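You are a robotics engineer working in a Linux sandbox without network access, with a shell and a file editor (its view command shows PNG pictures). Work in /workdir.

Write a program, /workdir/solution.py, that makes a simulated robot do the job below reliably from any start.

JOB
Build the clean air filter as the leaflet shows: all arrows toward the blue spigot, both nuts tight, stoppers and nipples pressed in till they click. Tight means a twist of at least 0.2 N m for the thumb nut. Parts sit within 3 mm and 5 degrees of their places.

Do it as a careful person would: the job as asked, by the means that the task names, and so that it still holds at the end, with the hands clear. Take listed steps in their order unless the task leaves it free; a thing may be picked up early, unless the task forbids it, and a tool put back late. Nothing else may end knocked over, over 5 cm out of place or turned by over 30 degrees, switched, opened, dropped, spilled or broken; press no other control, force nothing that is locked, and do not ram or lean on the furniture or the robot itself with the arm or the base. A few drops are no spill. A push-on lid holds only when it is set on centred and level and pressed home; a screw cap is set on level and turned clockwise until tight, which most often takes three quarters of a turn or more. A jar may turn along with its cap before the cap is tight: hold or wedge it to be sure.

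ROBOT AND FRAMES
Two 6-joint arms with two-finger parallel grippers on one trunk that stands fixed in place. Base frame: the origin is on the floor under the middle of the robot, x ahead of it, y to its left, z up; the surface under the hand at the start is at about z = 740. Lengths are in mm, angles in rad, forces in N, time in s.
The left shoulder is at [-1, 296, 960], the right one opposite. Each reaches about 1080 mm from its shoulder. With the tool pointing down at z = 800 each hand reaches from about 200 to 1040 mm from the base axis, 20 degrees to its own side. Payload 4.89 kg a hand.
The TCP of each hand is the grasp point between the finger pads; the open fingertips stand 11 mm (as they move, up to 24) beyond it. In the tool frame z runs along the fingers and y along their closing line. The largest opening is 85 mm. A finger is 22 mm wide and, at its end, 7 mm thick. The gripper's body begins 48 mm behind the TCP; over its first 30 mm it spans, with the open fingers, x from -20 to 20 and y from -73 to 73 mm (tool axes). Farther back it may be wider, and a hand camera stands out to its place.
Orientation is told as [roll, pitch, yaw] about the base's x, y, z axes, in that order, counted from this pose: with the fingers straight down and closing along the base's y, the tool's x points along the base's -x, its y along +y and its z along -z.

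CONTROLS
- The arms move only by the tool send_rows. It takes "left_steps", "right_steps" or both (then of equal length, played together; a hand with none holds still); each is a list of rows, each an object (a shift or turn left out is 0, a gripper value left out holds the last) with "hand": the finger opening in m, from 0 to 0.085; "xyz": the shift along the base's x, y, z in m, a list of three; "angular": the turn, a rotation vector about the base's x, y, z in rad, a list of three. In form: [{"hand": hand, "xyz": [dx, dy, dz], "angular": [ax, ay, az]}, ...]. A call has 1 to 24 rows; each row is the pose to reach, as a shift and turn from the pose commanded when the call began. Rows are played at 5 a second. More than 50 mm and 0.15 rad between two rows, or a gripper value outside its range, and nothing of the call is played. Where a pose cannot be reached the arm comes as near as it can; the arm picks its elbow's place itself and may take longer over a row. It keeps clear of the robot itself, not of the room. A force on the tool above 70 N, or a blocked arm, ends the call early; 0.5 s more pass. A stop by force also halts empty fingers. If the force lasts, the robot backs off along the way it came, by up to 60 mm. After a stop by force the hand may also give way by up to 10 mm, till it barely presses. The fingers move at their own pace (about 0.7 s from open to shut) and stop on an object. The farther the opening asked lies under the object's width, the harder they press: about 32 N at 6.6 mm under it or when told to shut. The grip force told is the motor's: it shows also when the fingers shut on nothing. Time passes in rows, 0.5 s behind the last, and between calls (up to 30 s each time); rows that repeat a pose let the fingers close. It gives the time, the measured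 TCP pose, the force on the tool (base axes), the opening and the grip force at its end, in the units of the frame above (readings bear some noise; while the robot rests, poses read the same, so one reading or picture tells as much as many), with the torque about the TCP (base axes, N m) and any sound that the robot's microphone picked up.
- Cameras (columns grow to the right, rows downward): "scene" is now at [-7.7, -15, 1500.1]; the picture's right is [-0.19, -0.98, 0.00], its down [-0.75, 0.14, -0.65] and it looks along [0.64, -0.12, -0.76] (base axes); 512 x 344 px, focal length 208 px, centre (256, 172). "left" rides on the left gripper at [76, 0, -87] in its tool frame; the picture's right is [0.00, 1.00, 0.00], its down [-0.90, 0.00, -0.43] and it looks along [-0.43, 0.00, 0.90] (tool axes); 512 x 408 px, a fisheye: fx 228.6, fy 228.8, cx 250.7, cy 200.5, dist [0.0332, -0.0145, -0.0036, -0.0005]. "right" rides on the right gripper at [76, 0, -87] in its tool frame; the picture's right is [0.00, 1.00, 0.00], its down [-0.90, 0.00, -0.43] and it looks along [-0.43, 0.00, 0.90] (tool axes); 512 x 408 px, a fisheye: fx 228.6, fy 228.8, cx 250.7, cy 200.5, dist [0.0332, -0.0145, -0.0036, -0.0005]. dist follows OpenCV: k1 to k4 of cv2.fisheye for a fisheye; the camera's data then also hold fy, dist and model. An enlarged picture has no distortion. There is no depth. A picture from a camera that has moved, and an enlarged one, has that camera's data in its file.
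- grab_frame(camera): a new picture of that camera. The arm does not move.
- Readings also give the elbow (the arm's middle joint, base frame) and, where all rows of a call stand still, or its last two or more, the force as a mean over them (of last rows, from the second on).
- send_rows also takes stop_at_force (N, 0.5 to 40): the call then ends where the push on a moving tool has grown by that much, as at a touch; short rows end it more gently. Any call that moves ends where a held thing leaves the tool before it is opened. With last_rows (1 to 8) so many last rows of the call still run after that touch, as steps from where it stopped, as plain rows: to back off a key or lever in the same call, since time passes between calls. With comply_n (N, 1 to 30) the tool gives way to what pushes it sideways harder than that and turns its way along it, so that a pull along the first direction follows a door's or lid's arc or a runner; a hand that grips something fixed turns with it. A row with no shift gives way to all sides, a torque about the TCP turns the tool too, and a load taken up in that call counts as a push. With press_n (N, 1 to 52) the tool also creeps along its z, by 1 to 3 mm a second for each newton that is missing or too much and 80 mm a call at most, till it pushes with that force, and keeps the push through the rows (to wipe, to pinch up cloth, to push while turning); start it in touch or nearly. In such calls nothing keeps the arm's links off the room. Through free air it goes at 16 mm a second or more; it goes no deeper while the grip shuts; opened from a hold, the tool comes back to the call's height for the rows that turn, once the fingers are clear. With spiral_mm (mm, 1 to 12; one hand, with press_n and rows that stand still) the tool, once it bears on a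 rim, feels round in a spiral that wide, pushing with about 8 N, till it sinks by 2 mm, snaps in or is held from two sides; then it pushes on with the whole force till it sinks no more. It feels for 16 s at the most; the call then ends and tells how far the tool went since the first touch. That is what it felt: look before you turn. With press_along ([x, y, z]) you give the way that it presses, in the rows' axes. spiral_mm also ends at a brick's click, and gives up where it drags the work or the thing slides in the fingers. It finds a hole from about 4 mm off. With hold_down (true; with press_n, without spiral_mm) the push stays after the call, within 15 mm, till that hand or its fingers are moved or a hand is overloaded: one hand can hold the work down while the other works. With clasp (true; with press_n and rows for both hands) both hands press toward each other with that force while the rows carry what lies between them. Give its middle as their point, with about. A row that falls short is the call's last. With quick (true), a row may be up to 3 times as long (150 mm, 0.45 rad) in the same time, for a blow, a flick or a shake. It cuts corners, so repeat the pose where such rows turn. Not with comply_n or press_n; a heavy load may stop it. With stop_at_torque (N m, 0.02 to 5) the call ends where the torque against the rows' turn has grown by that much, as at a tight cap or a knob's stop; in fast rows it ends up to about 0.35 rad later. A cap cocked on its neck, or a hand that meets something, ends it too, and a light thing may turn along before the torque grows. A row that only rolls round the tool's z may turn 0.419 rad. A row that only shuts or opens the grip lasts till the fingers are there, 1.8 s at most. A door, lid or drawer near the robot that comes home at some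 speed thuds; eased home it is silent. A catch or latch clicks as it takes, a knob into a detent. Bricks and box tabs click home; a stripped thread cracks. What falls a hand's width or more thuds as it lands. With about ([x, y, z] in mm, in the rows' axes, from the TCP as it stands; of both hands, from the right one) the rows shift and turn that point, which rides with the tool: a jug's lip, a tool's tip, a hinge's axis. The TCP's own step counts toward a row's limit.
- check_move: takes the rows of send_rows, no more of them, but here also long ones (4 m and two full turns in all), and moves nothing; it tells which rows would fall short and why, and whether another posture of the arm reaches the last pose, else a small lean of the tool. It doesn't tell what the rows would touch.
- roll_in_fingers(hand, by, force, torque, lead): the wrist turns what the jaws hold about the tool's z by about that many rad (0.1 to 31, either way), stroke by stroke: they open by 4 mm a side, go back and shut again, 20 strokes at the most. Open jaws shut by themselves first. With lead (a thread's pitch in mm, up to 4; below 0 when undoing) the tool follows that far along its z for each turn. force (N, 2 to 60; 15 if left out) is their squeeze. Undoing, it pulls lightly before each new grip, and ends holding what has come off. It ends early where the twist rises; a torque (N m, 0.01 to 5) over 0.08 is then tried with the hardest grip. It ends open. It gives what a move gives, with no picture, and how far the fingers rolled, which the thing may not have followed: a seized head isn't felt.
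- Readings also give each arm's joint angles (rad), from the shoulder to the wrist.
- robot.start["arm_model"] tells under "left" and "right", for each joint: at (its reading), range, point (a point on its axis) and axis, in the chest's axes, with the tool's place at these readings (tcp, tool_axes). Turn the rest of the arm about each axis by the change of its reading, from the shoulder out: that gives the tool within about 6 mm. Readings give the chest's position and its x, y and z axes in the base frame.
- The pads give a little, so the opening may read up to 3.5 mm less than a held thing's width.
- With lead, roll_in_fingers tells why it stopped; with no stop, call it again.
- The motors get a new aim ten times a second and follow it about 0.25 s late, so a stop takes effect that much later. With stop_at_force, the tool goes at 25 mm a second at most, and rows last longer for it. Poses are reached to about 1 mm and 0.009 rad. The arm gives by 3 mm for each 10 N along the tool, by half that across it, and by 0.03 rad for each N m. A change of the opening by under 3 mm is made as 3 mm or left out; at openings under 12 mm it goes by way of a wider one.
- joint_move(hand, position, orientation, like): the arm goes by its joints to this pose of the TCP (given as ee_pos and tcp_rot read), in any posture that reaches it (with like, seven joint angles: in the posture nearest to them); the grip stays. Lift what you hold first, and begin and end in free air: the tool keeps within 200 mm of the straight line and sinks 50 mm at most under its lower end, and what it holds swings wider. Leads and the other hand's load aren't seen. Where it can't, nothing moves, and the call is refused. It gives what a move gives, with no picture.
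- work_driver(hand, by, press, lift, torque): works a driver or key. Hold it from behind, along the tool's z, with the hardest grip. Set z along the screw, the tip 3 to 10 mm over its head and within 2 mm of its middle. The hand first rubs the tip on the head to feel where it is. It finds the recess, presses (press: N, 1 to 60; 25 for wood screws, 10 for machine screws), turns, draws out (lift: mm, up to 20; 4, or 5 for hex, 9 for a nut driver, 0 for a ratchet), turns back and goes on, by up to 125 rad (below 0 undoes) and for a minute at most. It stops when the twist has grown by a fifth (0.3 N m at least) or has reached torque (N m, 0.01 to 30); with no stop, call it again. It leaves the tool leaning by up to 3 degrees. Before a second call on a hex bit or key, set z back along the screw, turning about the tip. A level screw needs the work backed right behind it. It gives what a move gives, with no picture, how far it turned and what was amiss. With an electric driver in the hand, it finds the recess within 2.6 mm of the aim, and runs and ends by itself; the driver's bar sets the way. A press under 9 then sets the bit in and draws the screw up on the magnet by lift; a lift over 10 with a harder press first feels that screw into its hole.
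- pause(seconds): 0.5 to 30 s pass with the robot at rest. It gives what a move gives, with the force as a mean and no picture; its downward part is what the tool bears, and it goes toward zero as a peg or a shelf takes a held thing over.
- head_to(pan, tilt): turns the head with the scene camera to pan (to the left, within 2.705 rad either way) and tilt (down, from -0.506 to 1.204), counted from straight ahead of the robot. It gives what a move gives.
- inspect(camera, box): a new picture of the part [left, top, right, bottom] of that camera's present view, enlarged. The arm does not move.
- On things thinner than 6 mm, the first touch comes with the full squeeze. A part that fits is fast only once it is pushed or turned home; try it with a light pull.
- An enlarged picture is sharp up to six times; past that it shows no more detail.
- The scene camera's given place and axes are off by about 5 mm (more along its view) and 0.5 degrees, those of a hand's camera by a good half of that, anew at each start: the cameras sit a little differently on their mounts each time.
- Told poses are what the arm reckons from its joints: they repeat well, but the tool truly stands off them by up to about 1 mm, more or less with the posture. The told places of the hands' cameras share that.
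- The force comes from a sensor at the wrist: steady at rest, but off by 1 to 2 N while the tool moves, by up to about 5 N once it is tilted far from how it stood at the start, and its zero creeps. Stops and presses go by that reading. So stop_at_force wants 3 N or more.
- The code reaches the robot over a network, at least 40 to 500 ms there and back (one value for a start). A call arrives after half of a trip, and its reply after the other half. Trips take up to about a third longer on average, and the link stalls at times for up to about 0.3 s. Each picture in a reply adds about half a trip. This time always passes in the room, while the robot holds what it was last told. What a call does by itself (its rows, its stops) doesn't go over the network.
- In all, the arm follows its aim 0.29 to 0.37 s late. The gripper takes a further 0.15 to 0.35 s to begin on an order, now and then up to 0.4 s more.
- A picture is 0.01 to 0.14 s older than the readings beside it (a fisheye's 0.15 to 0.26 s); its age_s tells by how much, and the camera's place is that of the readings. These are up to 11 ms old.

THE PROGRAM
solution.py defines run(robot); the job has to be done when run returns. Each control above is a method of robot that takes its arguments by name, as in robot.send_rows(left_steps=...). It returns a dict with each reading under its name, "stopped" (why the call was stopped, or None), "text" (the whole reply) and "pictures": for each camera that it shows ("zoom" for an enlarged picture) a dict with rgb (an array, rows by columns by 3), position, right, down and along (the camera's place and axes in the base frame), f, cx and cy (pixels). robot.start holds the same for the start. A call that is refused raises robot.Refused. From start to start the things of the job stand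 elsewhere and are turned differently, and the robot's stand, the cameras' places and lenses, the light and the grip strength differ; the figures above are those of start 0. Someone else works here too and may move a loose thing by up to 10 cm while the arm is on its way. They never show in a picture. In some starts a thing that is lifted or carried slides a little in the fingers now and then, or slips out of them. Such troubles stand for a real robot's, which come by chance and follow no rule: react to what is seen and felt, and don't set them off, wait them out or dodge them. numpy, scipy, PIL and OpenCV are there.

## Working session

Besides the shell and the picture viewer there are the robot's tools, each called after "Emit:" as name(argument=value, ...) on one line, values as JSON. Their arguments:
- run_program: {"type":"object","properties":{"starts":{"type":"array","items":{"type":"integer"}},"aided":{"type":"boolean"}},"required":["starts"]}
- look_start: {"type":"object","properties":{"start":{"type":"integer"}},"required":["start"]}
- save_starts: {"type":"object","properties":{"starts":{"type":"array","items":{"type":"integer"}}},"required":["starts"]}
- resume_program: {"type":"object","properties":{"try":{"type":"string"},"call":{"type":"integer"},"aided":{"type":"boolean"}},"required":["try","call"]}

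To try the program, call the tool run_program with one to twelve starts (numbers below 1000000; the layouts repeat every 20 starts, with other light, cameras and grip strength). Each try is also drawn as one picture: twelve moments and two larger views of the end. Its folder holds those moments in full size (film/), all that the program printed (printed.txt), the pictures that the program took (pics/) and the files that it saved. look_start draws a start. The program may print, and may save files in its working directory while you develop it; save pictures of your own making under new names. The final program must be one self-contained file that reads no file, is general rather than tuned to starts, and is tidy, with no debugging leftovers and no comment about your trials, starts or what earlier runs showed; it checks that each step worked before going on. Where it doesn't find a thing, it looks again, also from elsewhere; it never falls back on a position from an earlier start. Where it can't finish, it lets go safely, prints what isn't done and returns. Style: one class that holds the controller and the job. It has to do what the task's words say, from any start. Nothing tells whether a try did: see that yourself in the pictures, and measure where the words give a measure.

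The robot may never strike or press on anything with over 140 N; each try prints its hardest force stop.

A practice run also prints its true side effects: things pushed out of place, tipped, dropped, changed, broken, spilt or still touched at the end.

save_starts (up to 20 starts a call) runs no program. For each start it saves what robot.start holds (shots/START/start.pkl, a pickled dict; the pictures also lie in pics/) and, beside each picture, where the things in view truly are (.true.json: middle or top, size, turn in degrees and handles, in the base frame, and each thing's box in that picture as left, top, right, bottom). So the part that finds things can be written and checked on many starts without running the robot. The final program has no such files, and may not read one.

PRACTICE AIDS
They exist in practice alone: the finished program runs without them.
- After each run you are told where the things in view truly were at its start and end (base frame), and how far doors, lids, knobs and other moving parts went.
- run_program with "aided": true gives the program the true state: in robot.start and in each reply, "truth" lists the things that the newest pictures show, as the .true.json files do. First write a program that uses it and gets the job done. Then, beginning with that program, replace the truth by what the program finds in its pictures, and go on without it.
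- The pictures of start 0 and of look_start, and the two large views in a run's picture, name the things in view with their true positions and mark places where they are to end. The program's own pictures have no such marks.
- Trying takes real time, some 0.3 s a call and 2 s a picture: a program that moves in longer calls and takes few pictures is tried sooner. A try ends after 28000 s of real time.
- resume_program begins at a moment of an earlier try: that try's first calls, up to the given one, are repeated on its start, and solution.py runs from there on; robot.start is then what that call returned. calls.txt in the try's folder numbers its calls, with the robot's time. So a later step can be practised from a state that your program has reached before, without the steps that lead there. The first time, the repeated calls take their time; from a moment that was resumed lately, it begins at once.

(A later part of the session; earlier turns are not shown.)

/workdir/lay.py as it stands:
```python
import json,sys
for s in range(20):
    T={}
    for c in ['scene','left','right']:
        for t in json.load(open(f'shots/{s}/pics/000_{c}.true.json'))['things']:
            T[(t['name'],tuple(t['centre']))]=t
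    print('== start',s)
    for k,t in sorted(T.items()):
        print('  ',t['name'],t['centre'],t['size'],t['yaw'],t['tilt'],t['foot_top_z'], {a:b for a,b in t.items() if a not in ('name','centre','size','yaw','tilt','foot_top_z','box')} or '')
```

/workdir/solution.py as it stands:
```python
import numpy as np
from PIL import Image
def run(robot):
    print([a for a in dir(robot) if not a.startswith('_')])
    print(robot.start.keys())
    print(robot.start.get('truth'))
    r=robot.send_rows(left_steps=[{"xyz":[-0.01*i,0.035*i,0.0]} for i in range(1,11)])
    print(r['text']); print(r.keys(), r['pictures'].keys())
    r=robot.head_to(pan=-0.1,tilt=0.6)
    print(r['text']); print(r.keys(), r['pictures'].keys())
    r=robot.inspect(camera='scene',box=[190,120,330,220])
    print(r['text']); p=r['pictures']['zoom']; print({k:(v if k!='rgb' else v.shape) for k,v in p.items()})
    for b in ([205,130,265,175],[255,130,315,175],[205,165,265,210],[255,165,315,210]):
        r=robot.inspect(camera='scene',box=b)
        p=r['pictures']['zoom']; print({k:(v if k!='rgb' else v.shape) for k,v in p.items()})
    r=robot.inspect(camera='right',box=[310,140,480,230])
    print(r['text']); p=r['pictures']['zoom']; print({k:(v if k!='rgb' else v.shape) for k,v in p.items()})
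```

```bash
cd /workdir; ls -R runs/002_start0; head -c 6000 runs/002_start0/printed.txt; cat runs/002_start0/calls.txt
```

```text
runs/002_start0:
calls.txt
film
film.png
pics
printed.txt
solution.py

runs/002_start0/film:
00_0s.png
01_0s.png
02_0s.png
03_5s.png
04_5s.png
05_5s.png
06_5s.png
07_5s.png
08_5s.png
09_6s.png
10_6s.png
11_6s.png

runs/002_start0/pics:
000_left.json
000_left.png
000_right.json
000_right.png
000_scene.json
000_scene.png
003_zoom.json
003_zoom.png
004_zoom.json
004_zoom.png
005_zoom.json
005_zoom.png
006_zoom.json
006_zoom.png
007_zoom.json
007_zoom.png
009_zoom.json
009_zoom.png
['Refused', 'start']
dict_keys(['stopped', 'text', 'time_s', 'left_ee_pos', 'left_tcp_rot', 'left_wrist_force', 'left_torque', 'left_width', 'left_finger_force', 'left_joint angles', 'left_elbow', 'right_ee_pos', 'right_tcp_rot', 'right_wrist_force', 'right_torque', 'right_width', 'right_finger_force', 'right_joint angles', 'right_elbow', 'chest position', 'chest axes', 'head pan, tilt', 'truth', 'pictures', 'arm_model'])
[{'name': 'filter housing', 'centre': [715.0, -126.0, 783.0], 'size': [428.0, 90.0, 86.0], 'yaw': -90.0, 'tilt': 0, 'foot_top_z': [740.0, 826.0]}, {'name': 'mesh guard', 'centre': [809.0, -261.0, 770.0], 'size': [16.0, 55.0, 60.0], 'yaw': -28.0, 'tilt': 0, 'foot_top_z': [740.0, 800.0]}, {'name': 'coarse cartridge', 'centre': [790.0, 159.0, 770.0], 'size': [16.0, 55.0, 60.0], 'yaw': 138.0, 'tilt': 0, 'foot_top_z': [740.0, 800.0]}, {'name': 'medium cartridge', 'centre': [588.0, -523.0, 770.0], 'size': [16.0, 55.0, 60.0], 'yaw': 95.0, 'tilt': 0, 'foot_top_z': [740.0, 800.0]}, {'name': 'fine cartridge', 'centre': [784.0, 252.0, 770.0], 'size': [16.0, 55.0, 60.0], 'yaw': -85.0, 'tilt': 0, 'foot_top_z': [740.0, 800.0]}, {'name': 'carbon cartridge', 'centre':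 [615.0, -404.0, 770.0], 'size': [16.0, 55.0, 60.0], 'yaw': -173.0, 'tilt': 0, 'foot_top_z': [740.0, 800.0]}, {'name': 'absolute cartridge', 'centre': [513.0, 101.0, 770.0], 'size': [16.0, 55.0, 60.0], 'yaw': -88.0, 'tilt': 0, 'foot_top_z': [740.0, 800.0]}, {'name': 'safety cartridge', 'centre': [674.0, -450.0, 770.0], 'size': [16.0, 55.0, 60.0], 'yaw': 40.0, 'tilt': 0, 'foot_top_z': [740.0, 800.0]}, {'name': 'flow straightener', 'centre': [629.0, 106.0, 770.0], 'size': [16.0, 55.0, 60.0], 'yaw': -12.0, 'tilt': 0, 'foot_top_z': [740.0, 800.0]}, {'name': 'housing cover', 'centre': [514.0, -121.0, 755.0], 'size': [384.0, 68.0, 30.0], 'yaw': -92.0, 'tilt': 0, 'foot_top_z': [740.0, 770.0]}, {'name': 'blanking stopper', 'centre': [487.0, -370.0, 748.0], 'size': [16.0, 16.0, 22.0], 'yaw': -51.0, 'tilt': 90, 'foot_top_z': [740.0, 756.0]}, {'name': 'blanking stopper', 'centre': [874.0, -410.0, 748.0], 'size': [16.0, 16.0, 22.0], 'yaw': -24.0, 'tilt': 90, 'foot_top_z': [740.0, 756.0]}, {'name': 'pressure nipple', 'centre': [547.0, -402.0, 748.0], 'size': [16.0, 16.0, 37.0], 'yaw': 82.0, 'tilt': 90, 'foot_top_z': [740.0, 756.0]}, {'name': 'pressure nipple', 'centre': [610.0, 245.0, 748.0], 'size': [16.0, 16.0, 37.0], 'yaw': 55.0, 'tilt': 90, 'foot_top_z': [740.0, 756.0]}, {'name': 'blanking stopper', 'centre': [504.0, -434.0, 748.0], 'size': [16.0, 16.0, 22.0], 'yaw': -75.0, 'tilt': 90, 'foot_top_z': [740.0, 756.0]}, {'name': 'thumb nut', 'centre': [434.0, -132.0, 747.0], 'size': [27.0, 27.0, 15.0], 'yaw': -75.0, 'tilt': 0, 'foot_top_z': [740.0, 755.0]}]
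time_s: 2.8
left_ee_pos: [459.3, 373.9, 1093.9]
left_tcp_rot: [-0.002, -0.002, -0.002]
left_wrist_force: [-0.1, 0.0, -0.6]
left_torque: [0.0, -0.03, -0.01]
left_width: 85.1
left_finger_force: 0.0
left_joint angles: [-0.227, -0.267, 0.0, 1.925, 1.658, 1.569, -0.229]
left_elbow: [-47.0, 388.2, 1370.0]
right_ee_pos: [633.6, -462.6, 1076.2]
right_tcp_rot: [0.0, 0.0, -0.002]
right_wrist_force: [0.0, 0.6, 0.2]
right_torque: [-0.08, 0.0, 0.0]
right_width: 85.1
right_finger_force: 0.1
right_joint angles: [-0.311, 0.171, 0.0, 1.555, 1.726, 1.571, -0.309]
right_elbow: [131.0, -434.8, 1378.8]
left joints allow a turn about the tool's z of: [2.793, -3.142]
chest position: [0.1, -0.0, 960.0]
chest axes: [[1.0, 0.0001, 0.0], [-0.0001, 1.0, -0.0001], [0.0, 0.0001, 1.0]]
head pan, tilt: [-0.19, 0.864]
dict_keys(['stopped', 'text', 'time_s', 'left_ee_pos', 'left_tcp_rot', 'left_wrist_force', 'left_torque', 'left_width', 'left_finger_force', 'left_joint angles', 'left_elbow', 'right_ee_pos', 'right_tcp_rot', 'right_wrist_force', 'right_torque', 'right_width', 'right_finger_force', 'right_joint angles', 'right_elbow', "left joints allow a turn about the tool's z of", 'chest position', 'chest axes', 'head pan, tilt', 'truth', 'pictures']) dict_keys([])
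time_s: 4.1
left_ee_pos: [459.5, 373.6, 1093.8]
left_tcp_rot: [0.0, 0.0, -0.002]
left_wrist_force: [-0.2, 0.1, -0.5]
left_torque: [-0.01, -0.05, -0.01]
left_width: 85.1
left_finger_force: 0.0
left_joint angles: [-0.223, -0.264, 0.0, 1.923, 1.658, 1.573, -0.225]
left_elbow: [-47.2, 389.1, 1370.1]
right_ee_pos: [633.6, -462.7, 1076.1]
right_tcp_rot: [0.0, 0.0, -0.002]
right_wrist_force: [-0.1, 0.6, 0.0]
right_torque: [-0.08, -0.01, 0.0]
right_width: 85.1
right_finger_force: 0.0
right_joint angles: [-0.311, 0.171, 0.0, 1.555, 1.726, 1.571, -0.309]
right_elbow: [131.0, -434.8, 1378.8]
chest position: [0.1, -0.1, 960.0]
chest axes: [[1.0, 0.0, 0.0], [0.0, 1.0, 0.0], [0.0, 0.0, 1.0]]
head pan, tilt: [-0.101, 0.602]
dict_keys(['stopped', 'text', 'time_s', 'left_ee_pos', 'left_tcp_rot', 'left_wrist_force', 'left_torque', 'left_width', 'left_finger_force', 'left_joint angles', 'left_elbow', 'right_ee_pos', 'right_tcp_rot', 'right_wrist_force', 'right_torque', 'right_width', 'right_finger_force', 'right_joint angles', 'right_elbow', 'chest position', 'chest axes', 'head pan, tilt', 'truth', 'pictures']) dict_keys([])
3.44 times; it has an f, cx and cy of its own
{'position': array([   4.8,   -9.1, 1522.7]), 'right': array([-0.1002, -0.995 ,  0.    ]), 'down': array([-0.5635,  0.0568, -0.8242]), 'along': array([ 0.82  , -0.0826, -0.5664]), 'f': 715.4, 'cx': 242.2, 'cy': 178.9, 'age_s': 0.036, 'rgb': (344, 512, 3)}
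{'position': array([   4.8,   -9.1, 1522.7]), 'right': array([-0.1002, -0.995 ,  0.    ]), 'down': array([-0.5635,  0.0567, -0.8242]), 'along': array([ 0.82  , -0.0826, -0.5663]), 'f': 1589.8, 'cx': 416.5, 'cy': 321.1, 'age_s': 0.033, 'rgb': (344, 512, 3)}
{'position': array([   4.8,   -9.1, 1522.7]), 'right': array([-0.1002, -0.995 ,  0.    ]), 'down': array([-0.5635,  0.0567, -0.8242]), 'along': array([ 0.82  , -0.0826, -0.5663]), 'f': 1589.8, 'cx': 34.3, 'cy': 321.1, 'age_s': 0.029, 'rgb': (344, 512, 3)}
{'position': array([   4.8,   -9.1, 1522.7]), 'r1 2.8 s send_rows
2 4.1 s head_to
3 4.2 s inspect
4 4.5 s inspect
5 4.7 s inspect
6 5.0 s inspect
7 5.2 s inspect
8 5.4 s inspect
```

View /workdir/runs/002_start0/pics/003_zoom.png

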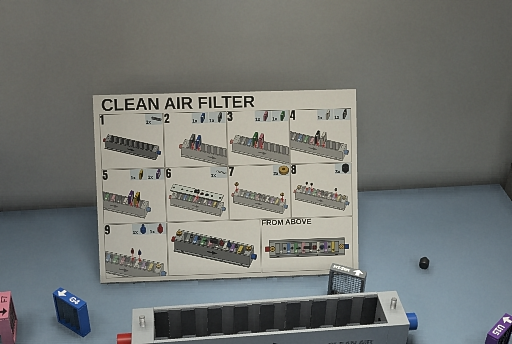

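View /workdir/runs/002_start0/pics/004_zoom.png

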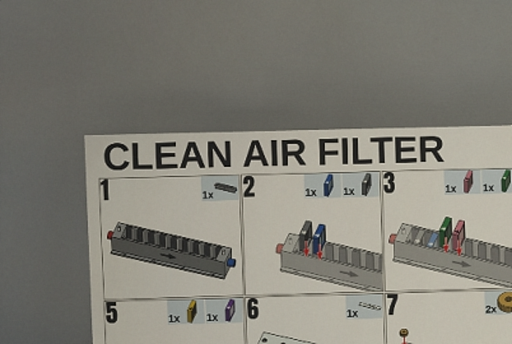

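View /workdir/runs/002_start0/film.png

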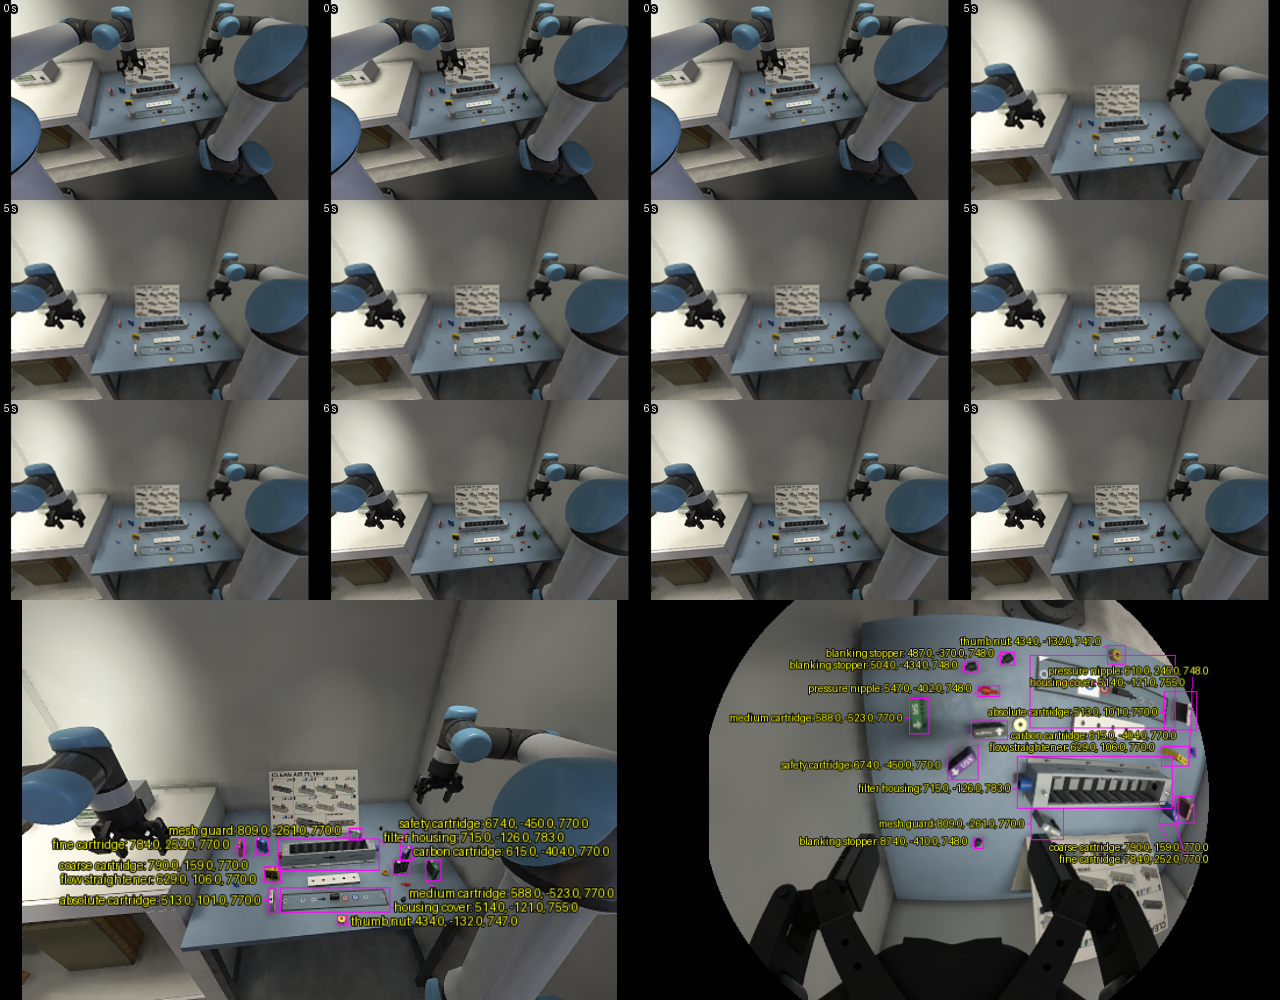

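```bash
cd /workdir; cat > base.py <<'E'
import numpy as np, cv2
from PIL import Image
from scipy.spatial.transform import Rotation as Rot
R0=np.diag([-1.,1.,-1.])
def rpy2R(r): return Rot.from_euler('xyz',r).as_matrix()@R0
def R2rpy(R): return Rot.from_matrix(R@R0).as_euler('xyz')
def tool(yaw=0,pitch=0,roll=0):
    return Rot.from_euler('xyz',[roll,pitch,yaw],degrees=True).as_matrix()@R0
class B:
    def __init__(s,robot):
        s.r=robot; s.last=robot.start
        s.cmd={h:(np.array(s.last[h+'_ee_pos'],float),rpy2R(s.last[h+'_tcp_rot'])) for h in('left','right')}
    def pose(s,h): return np.array(s.last[h+'_ee_pos'],float),rpy2R(s.last[h+'_tcp_rot'])
    def rep(s,h,tag=''):
        r=s.last
        print(tag,h,'t',r['time_s'],'pos',r[h+'_ee_pos'],'rot',r[h+'_tcp_rot'],'F',r[h+'_wrist_force'],'T',r[h+'_torque'],'w',r[h+'_width'],'g',r[h+'_finger_force'],'stop',r['stopped'],[ (k,v) for k,v in r.items() if 'sound' in k or 'hear' in k])
    def move(s,h,p=None,R=None,w=None,step=45,astep=0.14,hold=0,**kw):
        p0,Ra=s.cmd[h]
        p=p0 if p is None else np.array(p,float); R=Ra if R is None else R
        rv=Rot.from_matrix(R@Ra.T).as_rotvec(); d=p-p0
        n=max(1,int(np.ceil(np.linalg.norm(d)/step)),int(np.ceil(np.linalg.norm(rv)/astep)))
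        fr=[(i+1)/n for i in range(n)]+[1.0]*hold
        done=0.0
        while fr:
            part,fr=fr[:24],fr[24:]
            rows=[]
            for f in part:
                row={'xyz':list((f-done)*d/1000),'angular':list((f-done)*rv)}
                if w is not None: row['hand']=w/1000
                rows.append(row)
            s.last=s.r.send_rows(**{h+'_steps':rows},**kw)
            done=part[-1]
            if s.last['stopped']:
                print('STOP',s.last['stopped']); s.cmd[h]=s.pose(h); return s.last
        s.cmd[h]=(p,R)
        return s.last
    def pic(s,cam,name=None):
        r=s.r.grab_frame(camera=cam); p=r['pictures'][cam]
        if name: s.save(p,name)
        return p
    def zoom(s,cam,box,name=None):
        r=s.r.inspect(camera=cam,box=[int(b) for b in box]); p=r['pictures']['zoom']
        if name: s.save(p,name)
        return p
    def save(s,p,name):
        import pickle
        Image.fromarray(p['rgb']).save(name+'.png'); pickle.dump(p,open(name+'.pkl','wb'))
E
cat > main.py <<'E'
def run(robot):
    b=B(robot)
    b.move('left',[460,330,1100])
    b.move('right',[640,-130,1076])
    b.move('right',[740,-130,1060],tool(0,-40))
    b.rep('right')
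    b.pic('right','leaf')
    for i,x in enumerate(range(100,400,75)):
        for j,y in enumerate(range(40,260,75)):
            b.zoom('right',[x,y,x+100,y+100],f'leaf_{i}_{j}')
E
cat base.py main.py > solution.py
```

```text
(no output)
```

Emit:
run_program(starts=[0])

```text
start 0: the program ran to its end; ended at 13 s after 16 calls; force stops 0; side effects: none; picture: runs/003_start0/film.png
truly, at the start (base frame, mm): filter housing middle [715.0, -126.0, 783.0], turned -90.0 degrees; mesh guard middle [809.0, -261.0, 770.0], turned -28.0 degrees; coarse cartridge middle [790.0, 159.0, 770.0], turned 138.0 degrees; medium cartridge middle [588.0, -523.0, 770.0], turned 95.0 degrees; fine cartridge middle [784.0, 252.0, 770.0], turned -85.0 degrees; carbon cartridge middle [615.0, -404.0, 770.0], turned -173.0 degrees; absolute cartridge middle [513.0, 101.0, 770.0], turned -88.0 degrees; safety cartridge middle [674.0, -450.0, 770.0], turned 40.0 degrees; flow straightener middle [629.0, 106.0, 770.0], turned -12.0 degrees; housing cover middle [514.0, -121.0, 755.0], turned -92.0 degrees; blanking stopper middle [487.0, -370.0, 748.0], turned -51.0 degrees; blanking stopper middle [874.0, -410.0, 748.0], turned -24.0 degrees; pressure nipple middle [547.0, -402.0, 748.0], turned 82.0 degrees; pressure nipple middle [610.0, 245.0, 748.0], turned 55.0 degrees; blanking stopper middle [504.0, -434.0, 748.0], turned -75.0 degrees; thumb nut middle [434.0, -132.0, 747.0], turned -75.0 degrees
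truly, at the end (base frame, mm): filter housing middle [715.0, -126.0, 783.0], turned -90.0 degrees; mesh guard middle [809.0, -261.0, 770.0], turned -28.0 degrees; coarse cartridge middle [790.0, 159.0, 770.0], turned 138.0 degrees; medium cartridge middle [588.0, -523.0, 770.0], turned 95.0 degrees; fine cartridge middle [784.0, 252.0, 770.0], turned -85.0 degrees; carbon cartridge middle [615.0, -404.0, 770.0], turned -173.0 degrees; absolute cartridge middle [513.0, 101.0, 770.0], turned -88.0 degrees; safety cartridge middle [674.0, -450.0, 770.0], turned 40.0 degrees; flow straightener middle [629.0, 106.0, 770.0], turned -12.0 degrees; housing cover middle [514.0, -121.0, 755.0], turned -92.0 degrees; blanking stopper middle [487.0, -370.0, 748.0], turned -51.0 degrees; blanking stopper middle [874.0, -410.0, 748.0], turned -24.0 degrees; pressure nipple middle [547.0, -402.0, 748.0], turned 82.0 degrees; pressure nipple middle [610.0, 245.0, 748.0], turned 55.0 degrees; blanking stopper middle [504.0, -434.0, 748.0], turned -75.0 degrees; thumb nut middle [434.0, -132.0, 747.0], turned -75.0 degrees
 right t 6.9 pos [739.8, -129.8, 1059.9] rot [-0.003, -0.698, 0.002] F [0.5, 0.1, 1.7] T [-0.01, 0.24, -0.01] w 85.1 g 0.2 stop None []
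```

```bash
cd /workdir; ls runs/003_start0 | head -40; ls; python3 -c "
from PIL import Image
im=Image.open('runs/003_start0/leaf.png').rotate(180); im.resize((im.width*2,im.height*2),Image.LANCZOS).save('v/a.png')"
```

```text
calls.txt
film
film.png
leaf.pkl
leaf.png
leaf_0_0.pkl
leaf_0_0.png
leaf_0_1.pkl
leaf_0_1.png
leaf_0_2.pkl
leaf_0_2.png
leaf_1_0.pkl
leaf_1_0.png
leaf_1_1.pkl
leaf_1_1.png
leaf_1_2.pkl
leaf_1_2.png
leaf_2_0.pkl
leaf_2_0.png
leaf_2_1.pkl
leaf_2_1.png
leaf_2_2.pkl
leaf_2_2.png
leaf_3_0.pkl
leaf_3_0.png
leaf_3_1.pkl
leaf_3_1.png
leaf_3_2.pkl
leaf_3_2.png
pics
printed.txt
solution.py
base.py
lay.py
main.py
pics
runs
shots
solution.py
start0
v
```

View /workdir/v/a.png

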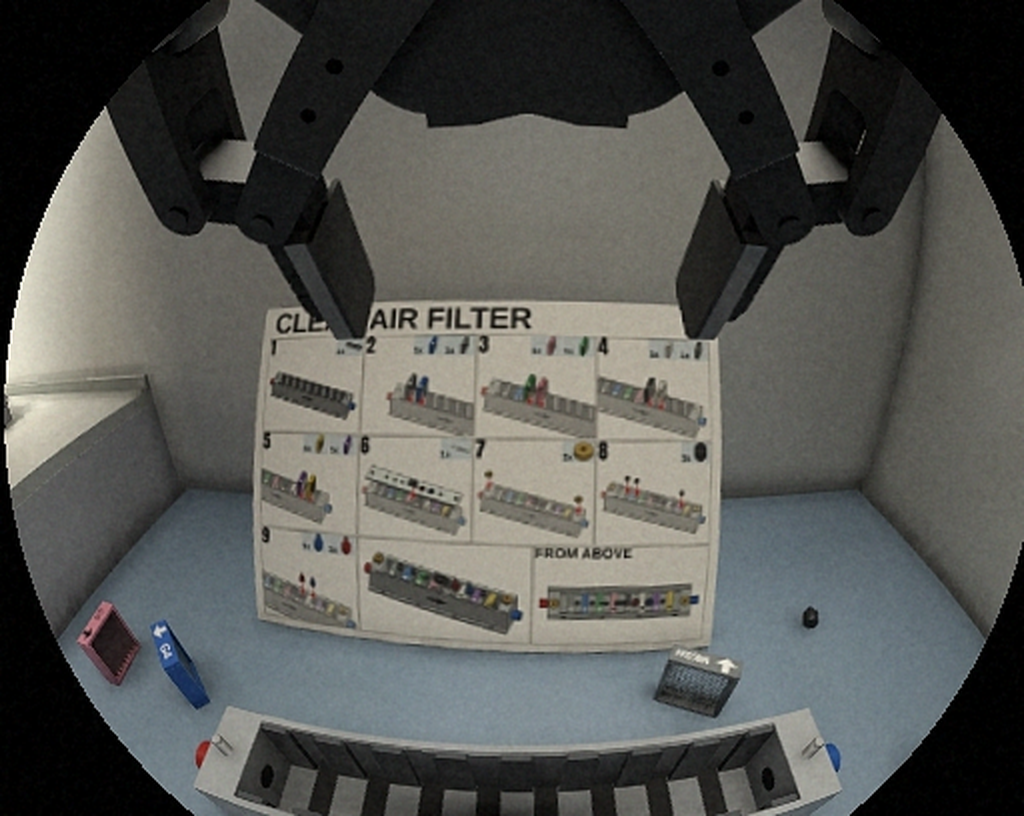

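```bash
cd /workdir; cat > mos.py <<'E'
import numpy as np, pickle, glob, cv2, sys
from PIL import Image
ps=[pickle.load(open(f,'rb')) for f in sorted(glob.glob('runs/003_start0/leaf_*.pkl'))]
print({k:(v if k!='rgb' else v.shape) for k,v in ps[0].items()})
# virtual camera, same place
p=ps[0]; a=np.array(p['along']); 
from scipy.spatial.transform import Rotation as Rot
M=np.stack([p['right'],p['down'],p['along']],1)
V=M@Rot.from_euler('x',10,degrees=True).as_matrix()@np.diag([-1,-1,1])
W,H,f=2000,1500,1500
u,v=np.meshgrid(np.arange(W)-W/2-100,np.arange(H)-H/2)
d=np.stack([u,v,np.full_like(u,f)],-1)@V.T
out=np.zeros((H,W,3)); ws=np.zeros((H,W))
for p in ps:
    M=np.stack([p['right'],p['down'],p['along']],1)
    c=d@M; x=(c[...,0]/c[...,2]*p['f']+p['cx']).astype('f4'); y=(c[...,1]/c[...,2]*p['f']+p['cy']).astype('f4')
    h,w=p['rgb'].shape[:2]
    wt=np.clip(np.minimum(np.minimum(x,w-1-x),np.minimum(y,h-1-y)),0,None)**2
    out+=cv2.remap(p['rgb'],x,y,cv2.INTER_CUBIC)*wt[...,None]; ws+=wt
out=np.clip(out/np.maximum(ws,1e-6)[...,None]*1.3,0,255).astype('u1')
Image.fromarray(out).save('v/leaf.png')
E
python3 mos.py
```

```text
{'position': array([ 626.4, -130.3, 1077.1]), 'right': array([ 0.0029,  1.    , -0.0026]), 'down': array([0.4141, 0.0012, 0.9102]), 'along': array([ 0.9102, -0.0037, -0.4141]), 'f': 691.0, 'cx': 665.1, 'cy': 701.3, 'age_s': 0.174, 'rgb': (512, 512, 3)}
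```

View /workdir/v/leaf.png

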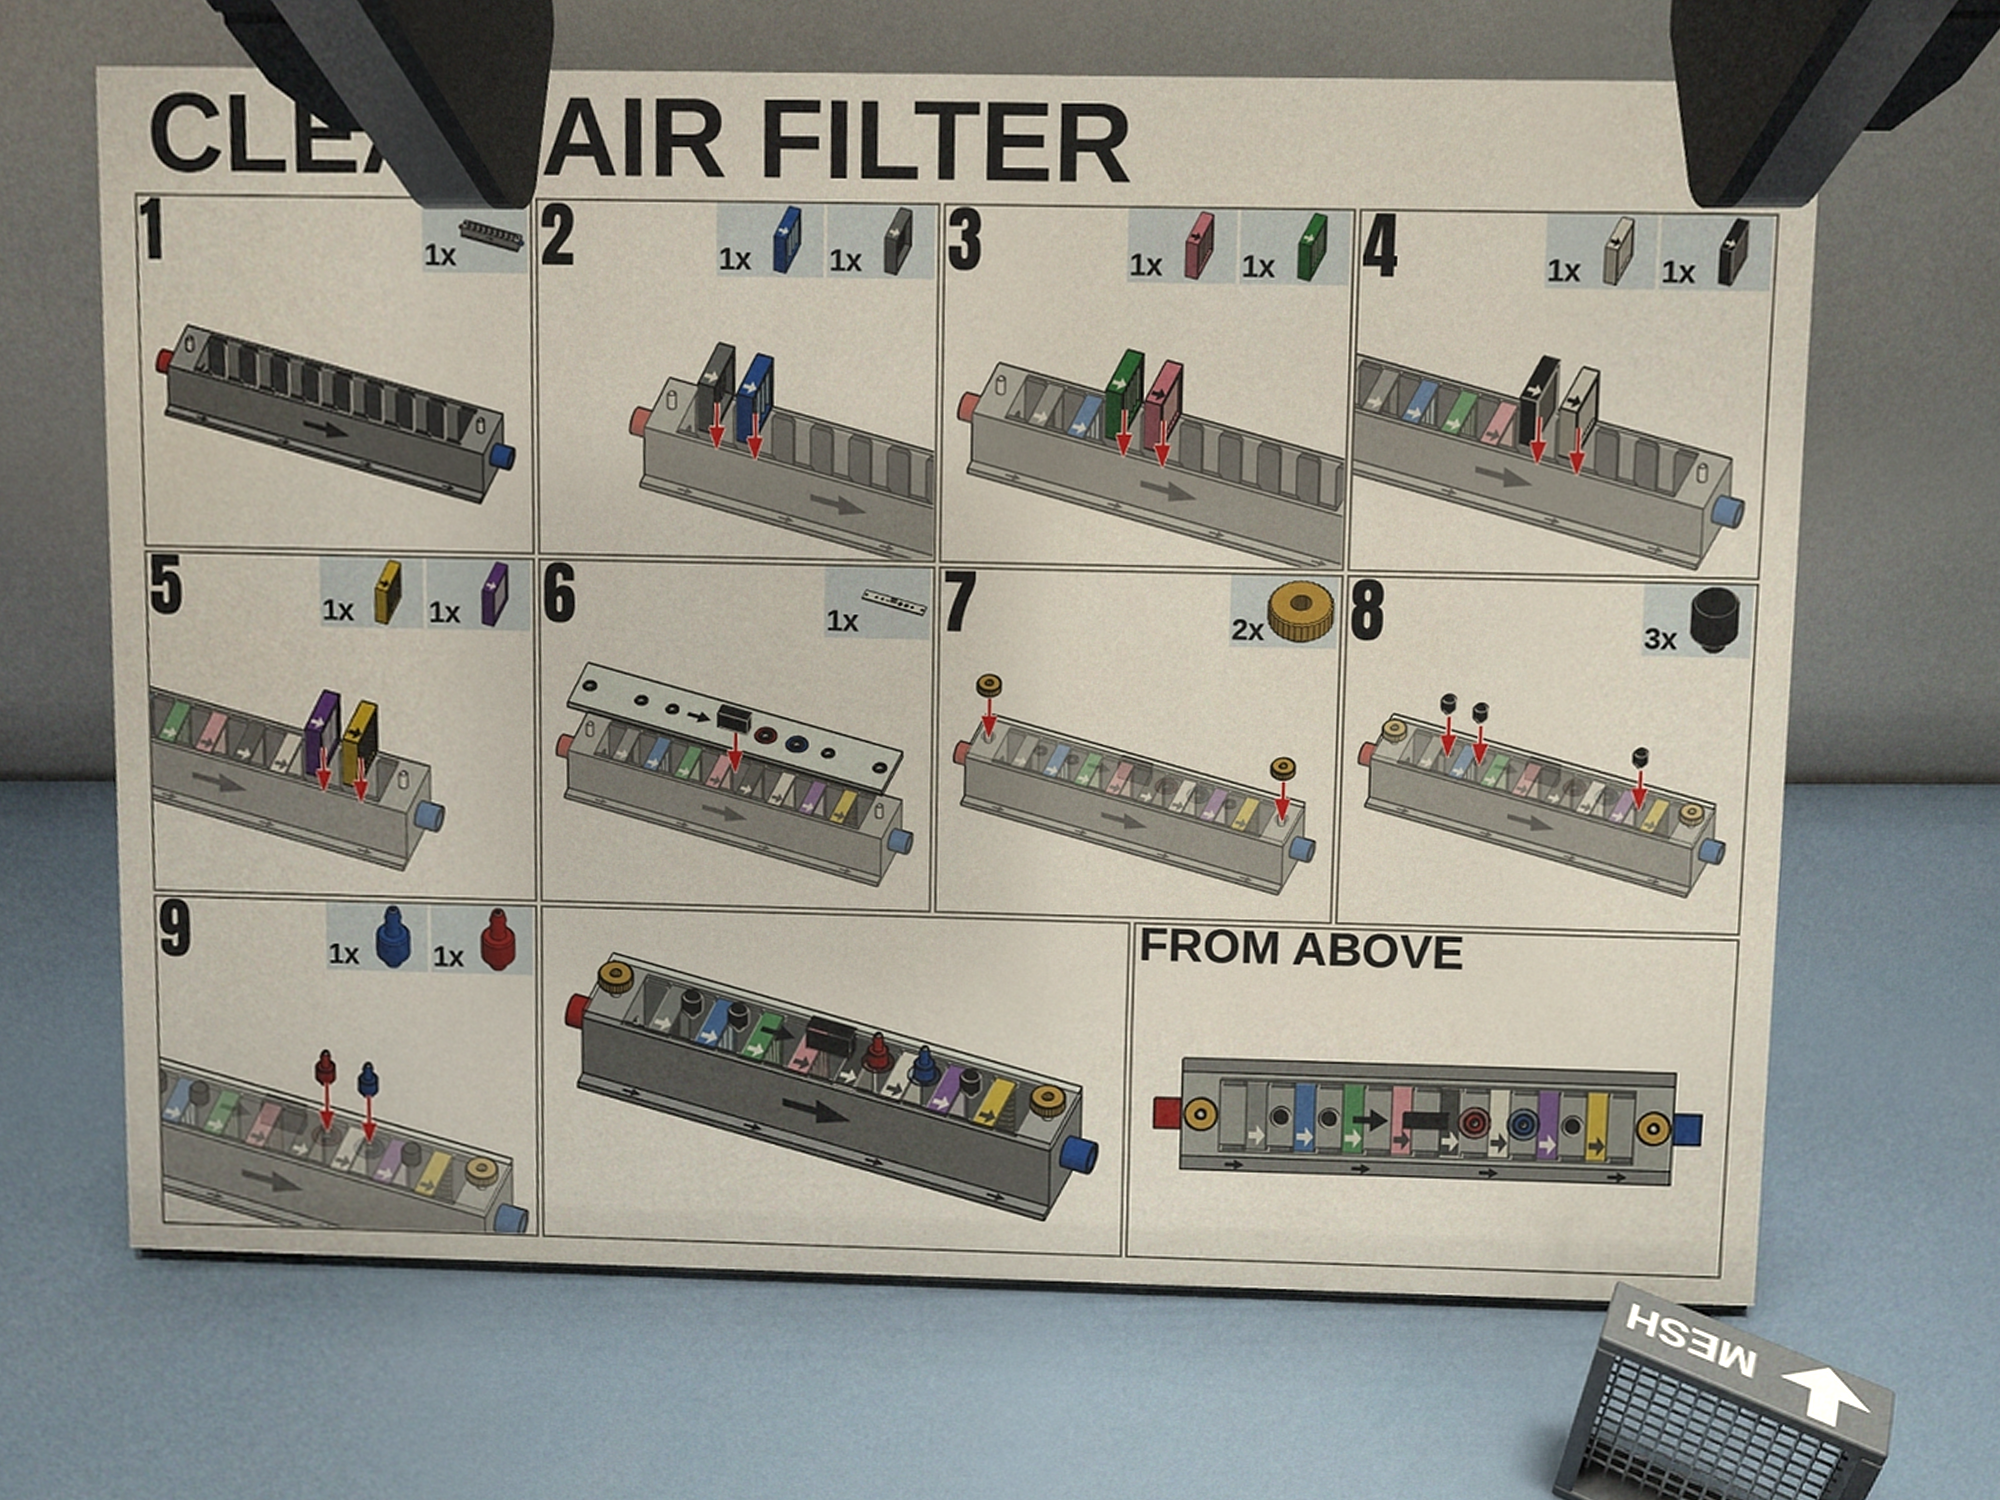

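```bash
cd /workdir; python3 -c "
from PIL import Image
import pickle
for g in range(2):
    M=Image.new('RGB',(512*4,344*3-0))
    for i in range(10):
        s=pickle.load(open(f'shots/{g*10+i}/start.pkl','rb'))
        M.paste(Image.fromarray(s['pictures']['scene']['rgb']),((i%4)*512,(i//4)*344))
    M.save(f'v/sc{g}.png')
for i in range(20):
    s=pickle.load(open(f'shots/{i}/start.pkl','rb'))
    print(i,s['left_ee_pos'],s['left_tcp_rot'],s['right_ee_pos'],s['right_tcp_rot'],s['chest position'],s['head pan, tilt'], s['pictures']['left']['f'],s['pictures']['right']['f'],s['pictures']['scene']['f'])
"; python3 lay.py | grep -E "housing|start" | paste - - - | sed 's/\[428.0, 90.0, 86.0\]//; s/\[384.0, 68.0, 30.0\]//'
```

```text
0 [559.7, 24.2, 1093.9] [0.002, 0.0, -0.002] [633.6, -462.9, 1076.2] [0.0, 0.0, -0.002] [0.1, -0.1, 960.0] [-0.19, 0.864] 228.6 228.6 208.0
1 [588.2, 273.9, 1021.3] [0.0, 0.0, 0.0] [696.8, -340.3, 1038.6] [0.0, 0.0, 0.0] [-0.2, 0.1, 960.1] [-0.11, 0.874] 228.6 228.6 247.4
2 [585.2, 179.2, 1069.2] [0.0, 0.0, 0.0] [547.0, -298.6, 999.2] [0.0, 0.0, 0.0] [0.2, 0.2, 959.9] [-0.138, 0.75] 228.6 228.6 250.0
3 [645.6, 300.1, 1107.8] [0.0, 0.0, 0.0] [639.2, -234.3, 1049.6] [0.0, 0.0, 0.0] [-0.1, -0.2, 960.0] [-0.059, 0.922] 228.6 228.6 207.7
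4 [559.5, 202.9, 1025.5] [0.0, -0.002, 0.0] [592.8, -333.4, 1034.0] [0.0, 0.0, -0.002] [0.0, -0.2, 960.2] [-0.061, 0.845] 228.6 228.6 227.8
5 [559.1, 39.8, 1067.1] [0.0, 0.0, 0.0] [498.4, -415.7, 1017.4] [0.0, 0.0, 0.0] [-0.1, -0.2, 959.9] [-0.115, 0.867] 228.6 228.6 216.4
6 [516.1, 218.8, 1043.2] [0.0, 0.0, 0.0] [565.6, -208.8, 1049.7] [0.0, 0.002, 0.0] [0.0, 0.0, 959.9] [-0.129, 0.855] 228.6 228.6 252.8
7 [623.5, 272.0, 1047.7] [0.0, 0.0, -0.002] [630.6, -355.5, 1100.8] [-0.004, -0.002, 0.0] [0.0, -0.1, 959.9] [-0.072, 0.86] 228.6 228.6 245.1
8 [546.1, 126.3, 1052.7] [0.0, 0.0, 0.0] [699.8, -366.3, 1053.3] [-0.002, -0.002, 0.0] [0.0, -0.1, 960.2] [-0.302, 0.791] 228.6 228.6 221.7
9 [557.0, 66.9, 1036.6] [-0.002, 0.002, 0.002] [592.6, -438.5, 1013.7] [0.0, 0.0, 0.0] [0.0, -0.0, 960.1] [-0.295, 0.853] 228.6 228.6 253.9
10 [607.0, 173.8, 1045.5] [0.0, 0.0, 0.0] [645.4, -424.6, 1082.3] [0.0, -0.002, 0.0] [-0.2, 0.2, 959.9] [-0.11, 0.888] 228.6 228.6 227.8
11 [629.3, 125.9, 1041.0] [0.0, 0.0, -0.001] [638.2, -496.1, 1007.4] [0.0, 0.001, 0.0] [0.0, 0.1, 959.9] [-0.171, 0.949] 228.6 228.6 218.7
12 [594.2, 87.1, 1054.5] [0.0, 0.0, 0.0] [549.4, -495.0, 1026.5] [0.0, 0.0, 0.0] [-0.1, 0.0, 960.1] [-0.23, 0.92] 228.6 228.6 196.7
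13 [635.0, 113.9, 1017.0] [0.0, 0.0, -0.001] [604.3, -521.3, 1093.9] [0.0, 0.0, 0.0] [0.1, -0.0, 960.0] [-0.183, 0.949] 228.6 228.6 196.6
14 [660.4, 238.7, 1022.6] [0.0, 0.0, 0.0] [690.1, -361.7, 1003.1] [-0.002, -0.002, 0.0] [0.1, -0.1, 960.0] [-0.089, 0.876] 228.6 228.6 191.4
15 [670.0, 237.0, 1006.0] [0.0, 0.0, 0.002] [488.7, -274.3, 1081.1] [0.0, 0.0, 0.0] [0.1, -0.0, 960.0] [-0.009, 0.82] 228.6 228.6 212.7
16 [612.9, 294.5, 1092.9] [-0.002, -0.001, 0.002] [607.2, -298.0, 1051.0] [0.0, 0.0, 0.0] [-0.0, 0.0, 960.2] [-0.122, 0.901] 228.6 228.6 204.9
17 [552.5, 93.1, 1088.8] [0.0, 0.0, 0.0] [672.2, -396.1, 1033.1] [-0.002, 0.0, 0.0] [-0.2, -0.1, 959.9] [-0.204, 0.873] 228.6 228.6 226.8
18 [588.1, 191.7, 1034.7] [0.0, 0.0, 0.0] [639.9, -406.1, 1109.5] [0.0, -0.002, 0.0] [0.2, -0.1, 960.0] [-0.033, 0.833] 228.6 228.6 194.1
19 [541.9, 141.7, 1029.2] [0.0, 0.0, 0.0] [623.1, -318.3, 1083.4] [0.0, 0.0, 0.0] [0.0, -0.2, 960.0] [-0.126, 0.845] 228.6 228.6 235.5
== start 0	   filter housing [715.0, -126.0, 783.0]  -90.0 0 [740.0, 826.0] 	   housing cover [514.0, -121.0, 755.0]  -92.0 0 [740.0, 770.0] 
== start 1	   filter housing [700.0, -80.0, 783.0]  -90.0 0 [740.0, 826.0] 	   housing cover [505.0, -96.0, 755.0]  -91.0 0 [740.0, 770.0] 
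== start 2	   filter housing [700.0, -130.0, 783.0]  -90.0 0 [740.0, 826.0] 	   housing cover [448.0, -222.0, 755.0]  -87.0 0 [740.0, 770.0] 
== start 3	   filter housing [654.0, -76.0, 783.0]  -90.0 0 [740.0, 826.0] 	   housing cover [420.0, -71.0, 755.0]  -94.0 0 [740.0, 770.0] 
== start 4	   filter housing [750.0, -80.0, 783.0]  -90.0 0 [740.0, 826.0] 	   housing cover [535.0, -160.0, 755.0]  80.0 0 [740.0, 770.0] 
== start 5	   filter housing [707.0, -141.0, 783.0]  -92.0 0 [740.0, 826.0] 	   housing cover [500.0, -130.0, 755.0]  -90.0 0 [740.0, 770.0] 
== start 6	   filter housing [700.0, -80.0, 783.0]  -90.0 0 [740.0, 826.0] 	   housing cover [513.0, -92.0, 755.0]  -90.0 0 [740.0, 770.0] 
== start 7	   filter housing [700.0, -80.0, 783.0]  -90.0 0 [740.0, 826.0] 	   housing cover [461.0, -90.0, 755.0]  -90.0 0 [740.0, 770.0] 
== start 8	   filter housing [738.0, -147.0, 783.0]  -89.0 0 [740.0, 826.0] 	   housing cover [550.0, -130.0, 755.0]  -90.0 0 [740.0, 770.0] 
== start 9	   filter housing [696.0, -196.0, 783.0]  -84.0 0 [740.0, 826.0] 	   housing cover [500.0, -180.0, 755.0]  -90.0 0 [740.0, 770.0] 
== start 10	   filter housing [639.0, -86.0, 783.0]  -92.0 0 [740.0, 826.0] 	   housing cover [430.0, -119.0, 755.0]  98.0 0 [740.0, 770.0] 
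== start 11	   filter housing [600.0, -180.0, 783.0]  -90.0 0 [740.0, 826.0] 	   housing cover [392.0, -186.0, 755.0]  -91.0 0 [740.0, 770.0] 
== start 12	   filter housing [600.0, -180.0, 783.0]  -90.0 0 [740.0, 826.0] 	   housing cover [402.0, -262.0, 755.0]  88.0 0 [740.0, 770.0] 
== start 13	   filter housing [608.0, -176.0, 783.0]  -88.0 0 [740.0, 826.0] 	   housing cover [394.0, -202.0, 755.0]  -88.0 0 [740.0, 770.0] 
== start 14	   filter housing [700.0, -80.0, 783.0]  -90.0 0 [740.0, 826.0] 	   housing cover [500.0, -80.0, 755.0]  -90.0 0 [740.0, 770.0] 
== start 15	   filter housing [750.0, -80.0, 783.0]  -90.0 0 [740.0, 826.0] 	   housing cover [540.0, -62.0, 755.0]  -90.0 0 [740.0, 770.0] 
== start 16	   filter housing [700.0, -80.0, 783.0]  -90.0 0 [740.0, 826.0] 	   housing cover [482.0, -97.0, 755.0]  -95.0 0 [740.0, 770.0] 
== start 17	   filter housing [737.0, -102.0, 783.0]  -78.0 0 [740.0, 826.0] 	   housing cover [486.0, -135.0, 755.0]  -78.0 0 [740.0, 770.0] 
== start 18	   filter housing [750.0, -80.0, 783.0]  -90.0 0 [740.0, 826.0] 	   housing cover [558.0, -111.0, 755.0]  -90.0 0 [740.0, 770.0] 
== start 19	   filter housing [700.0, -80.0, 783.0]  -90.0 0 [740.0, 826.0] 	   housing cover [504.0, -163.0, 755.0]  90.0 0 [740.0, 770.0] 
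```

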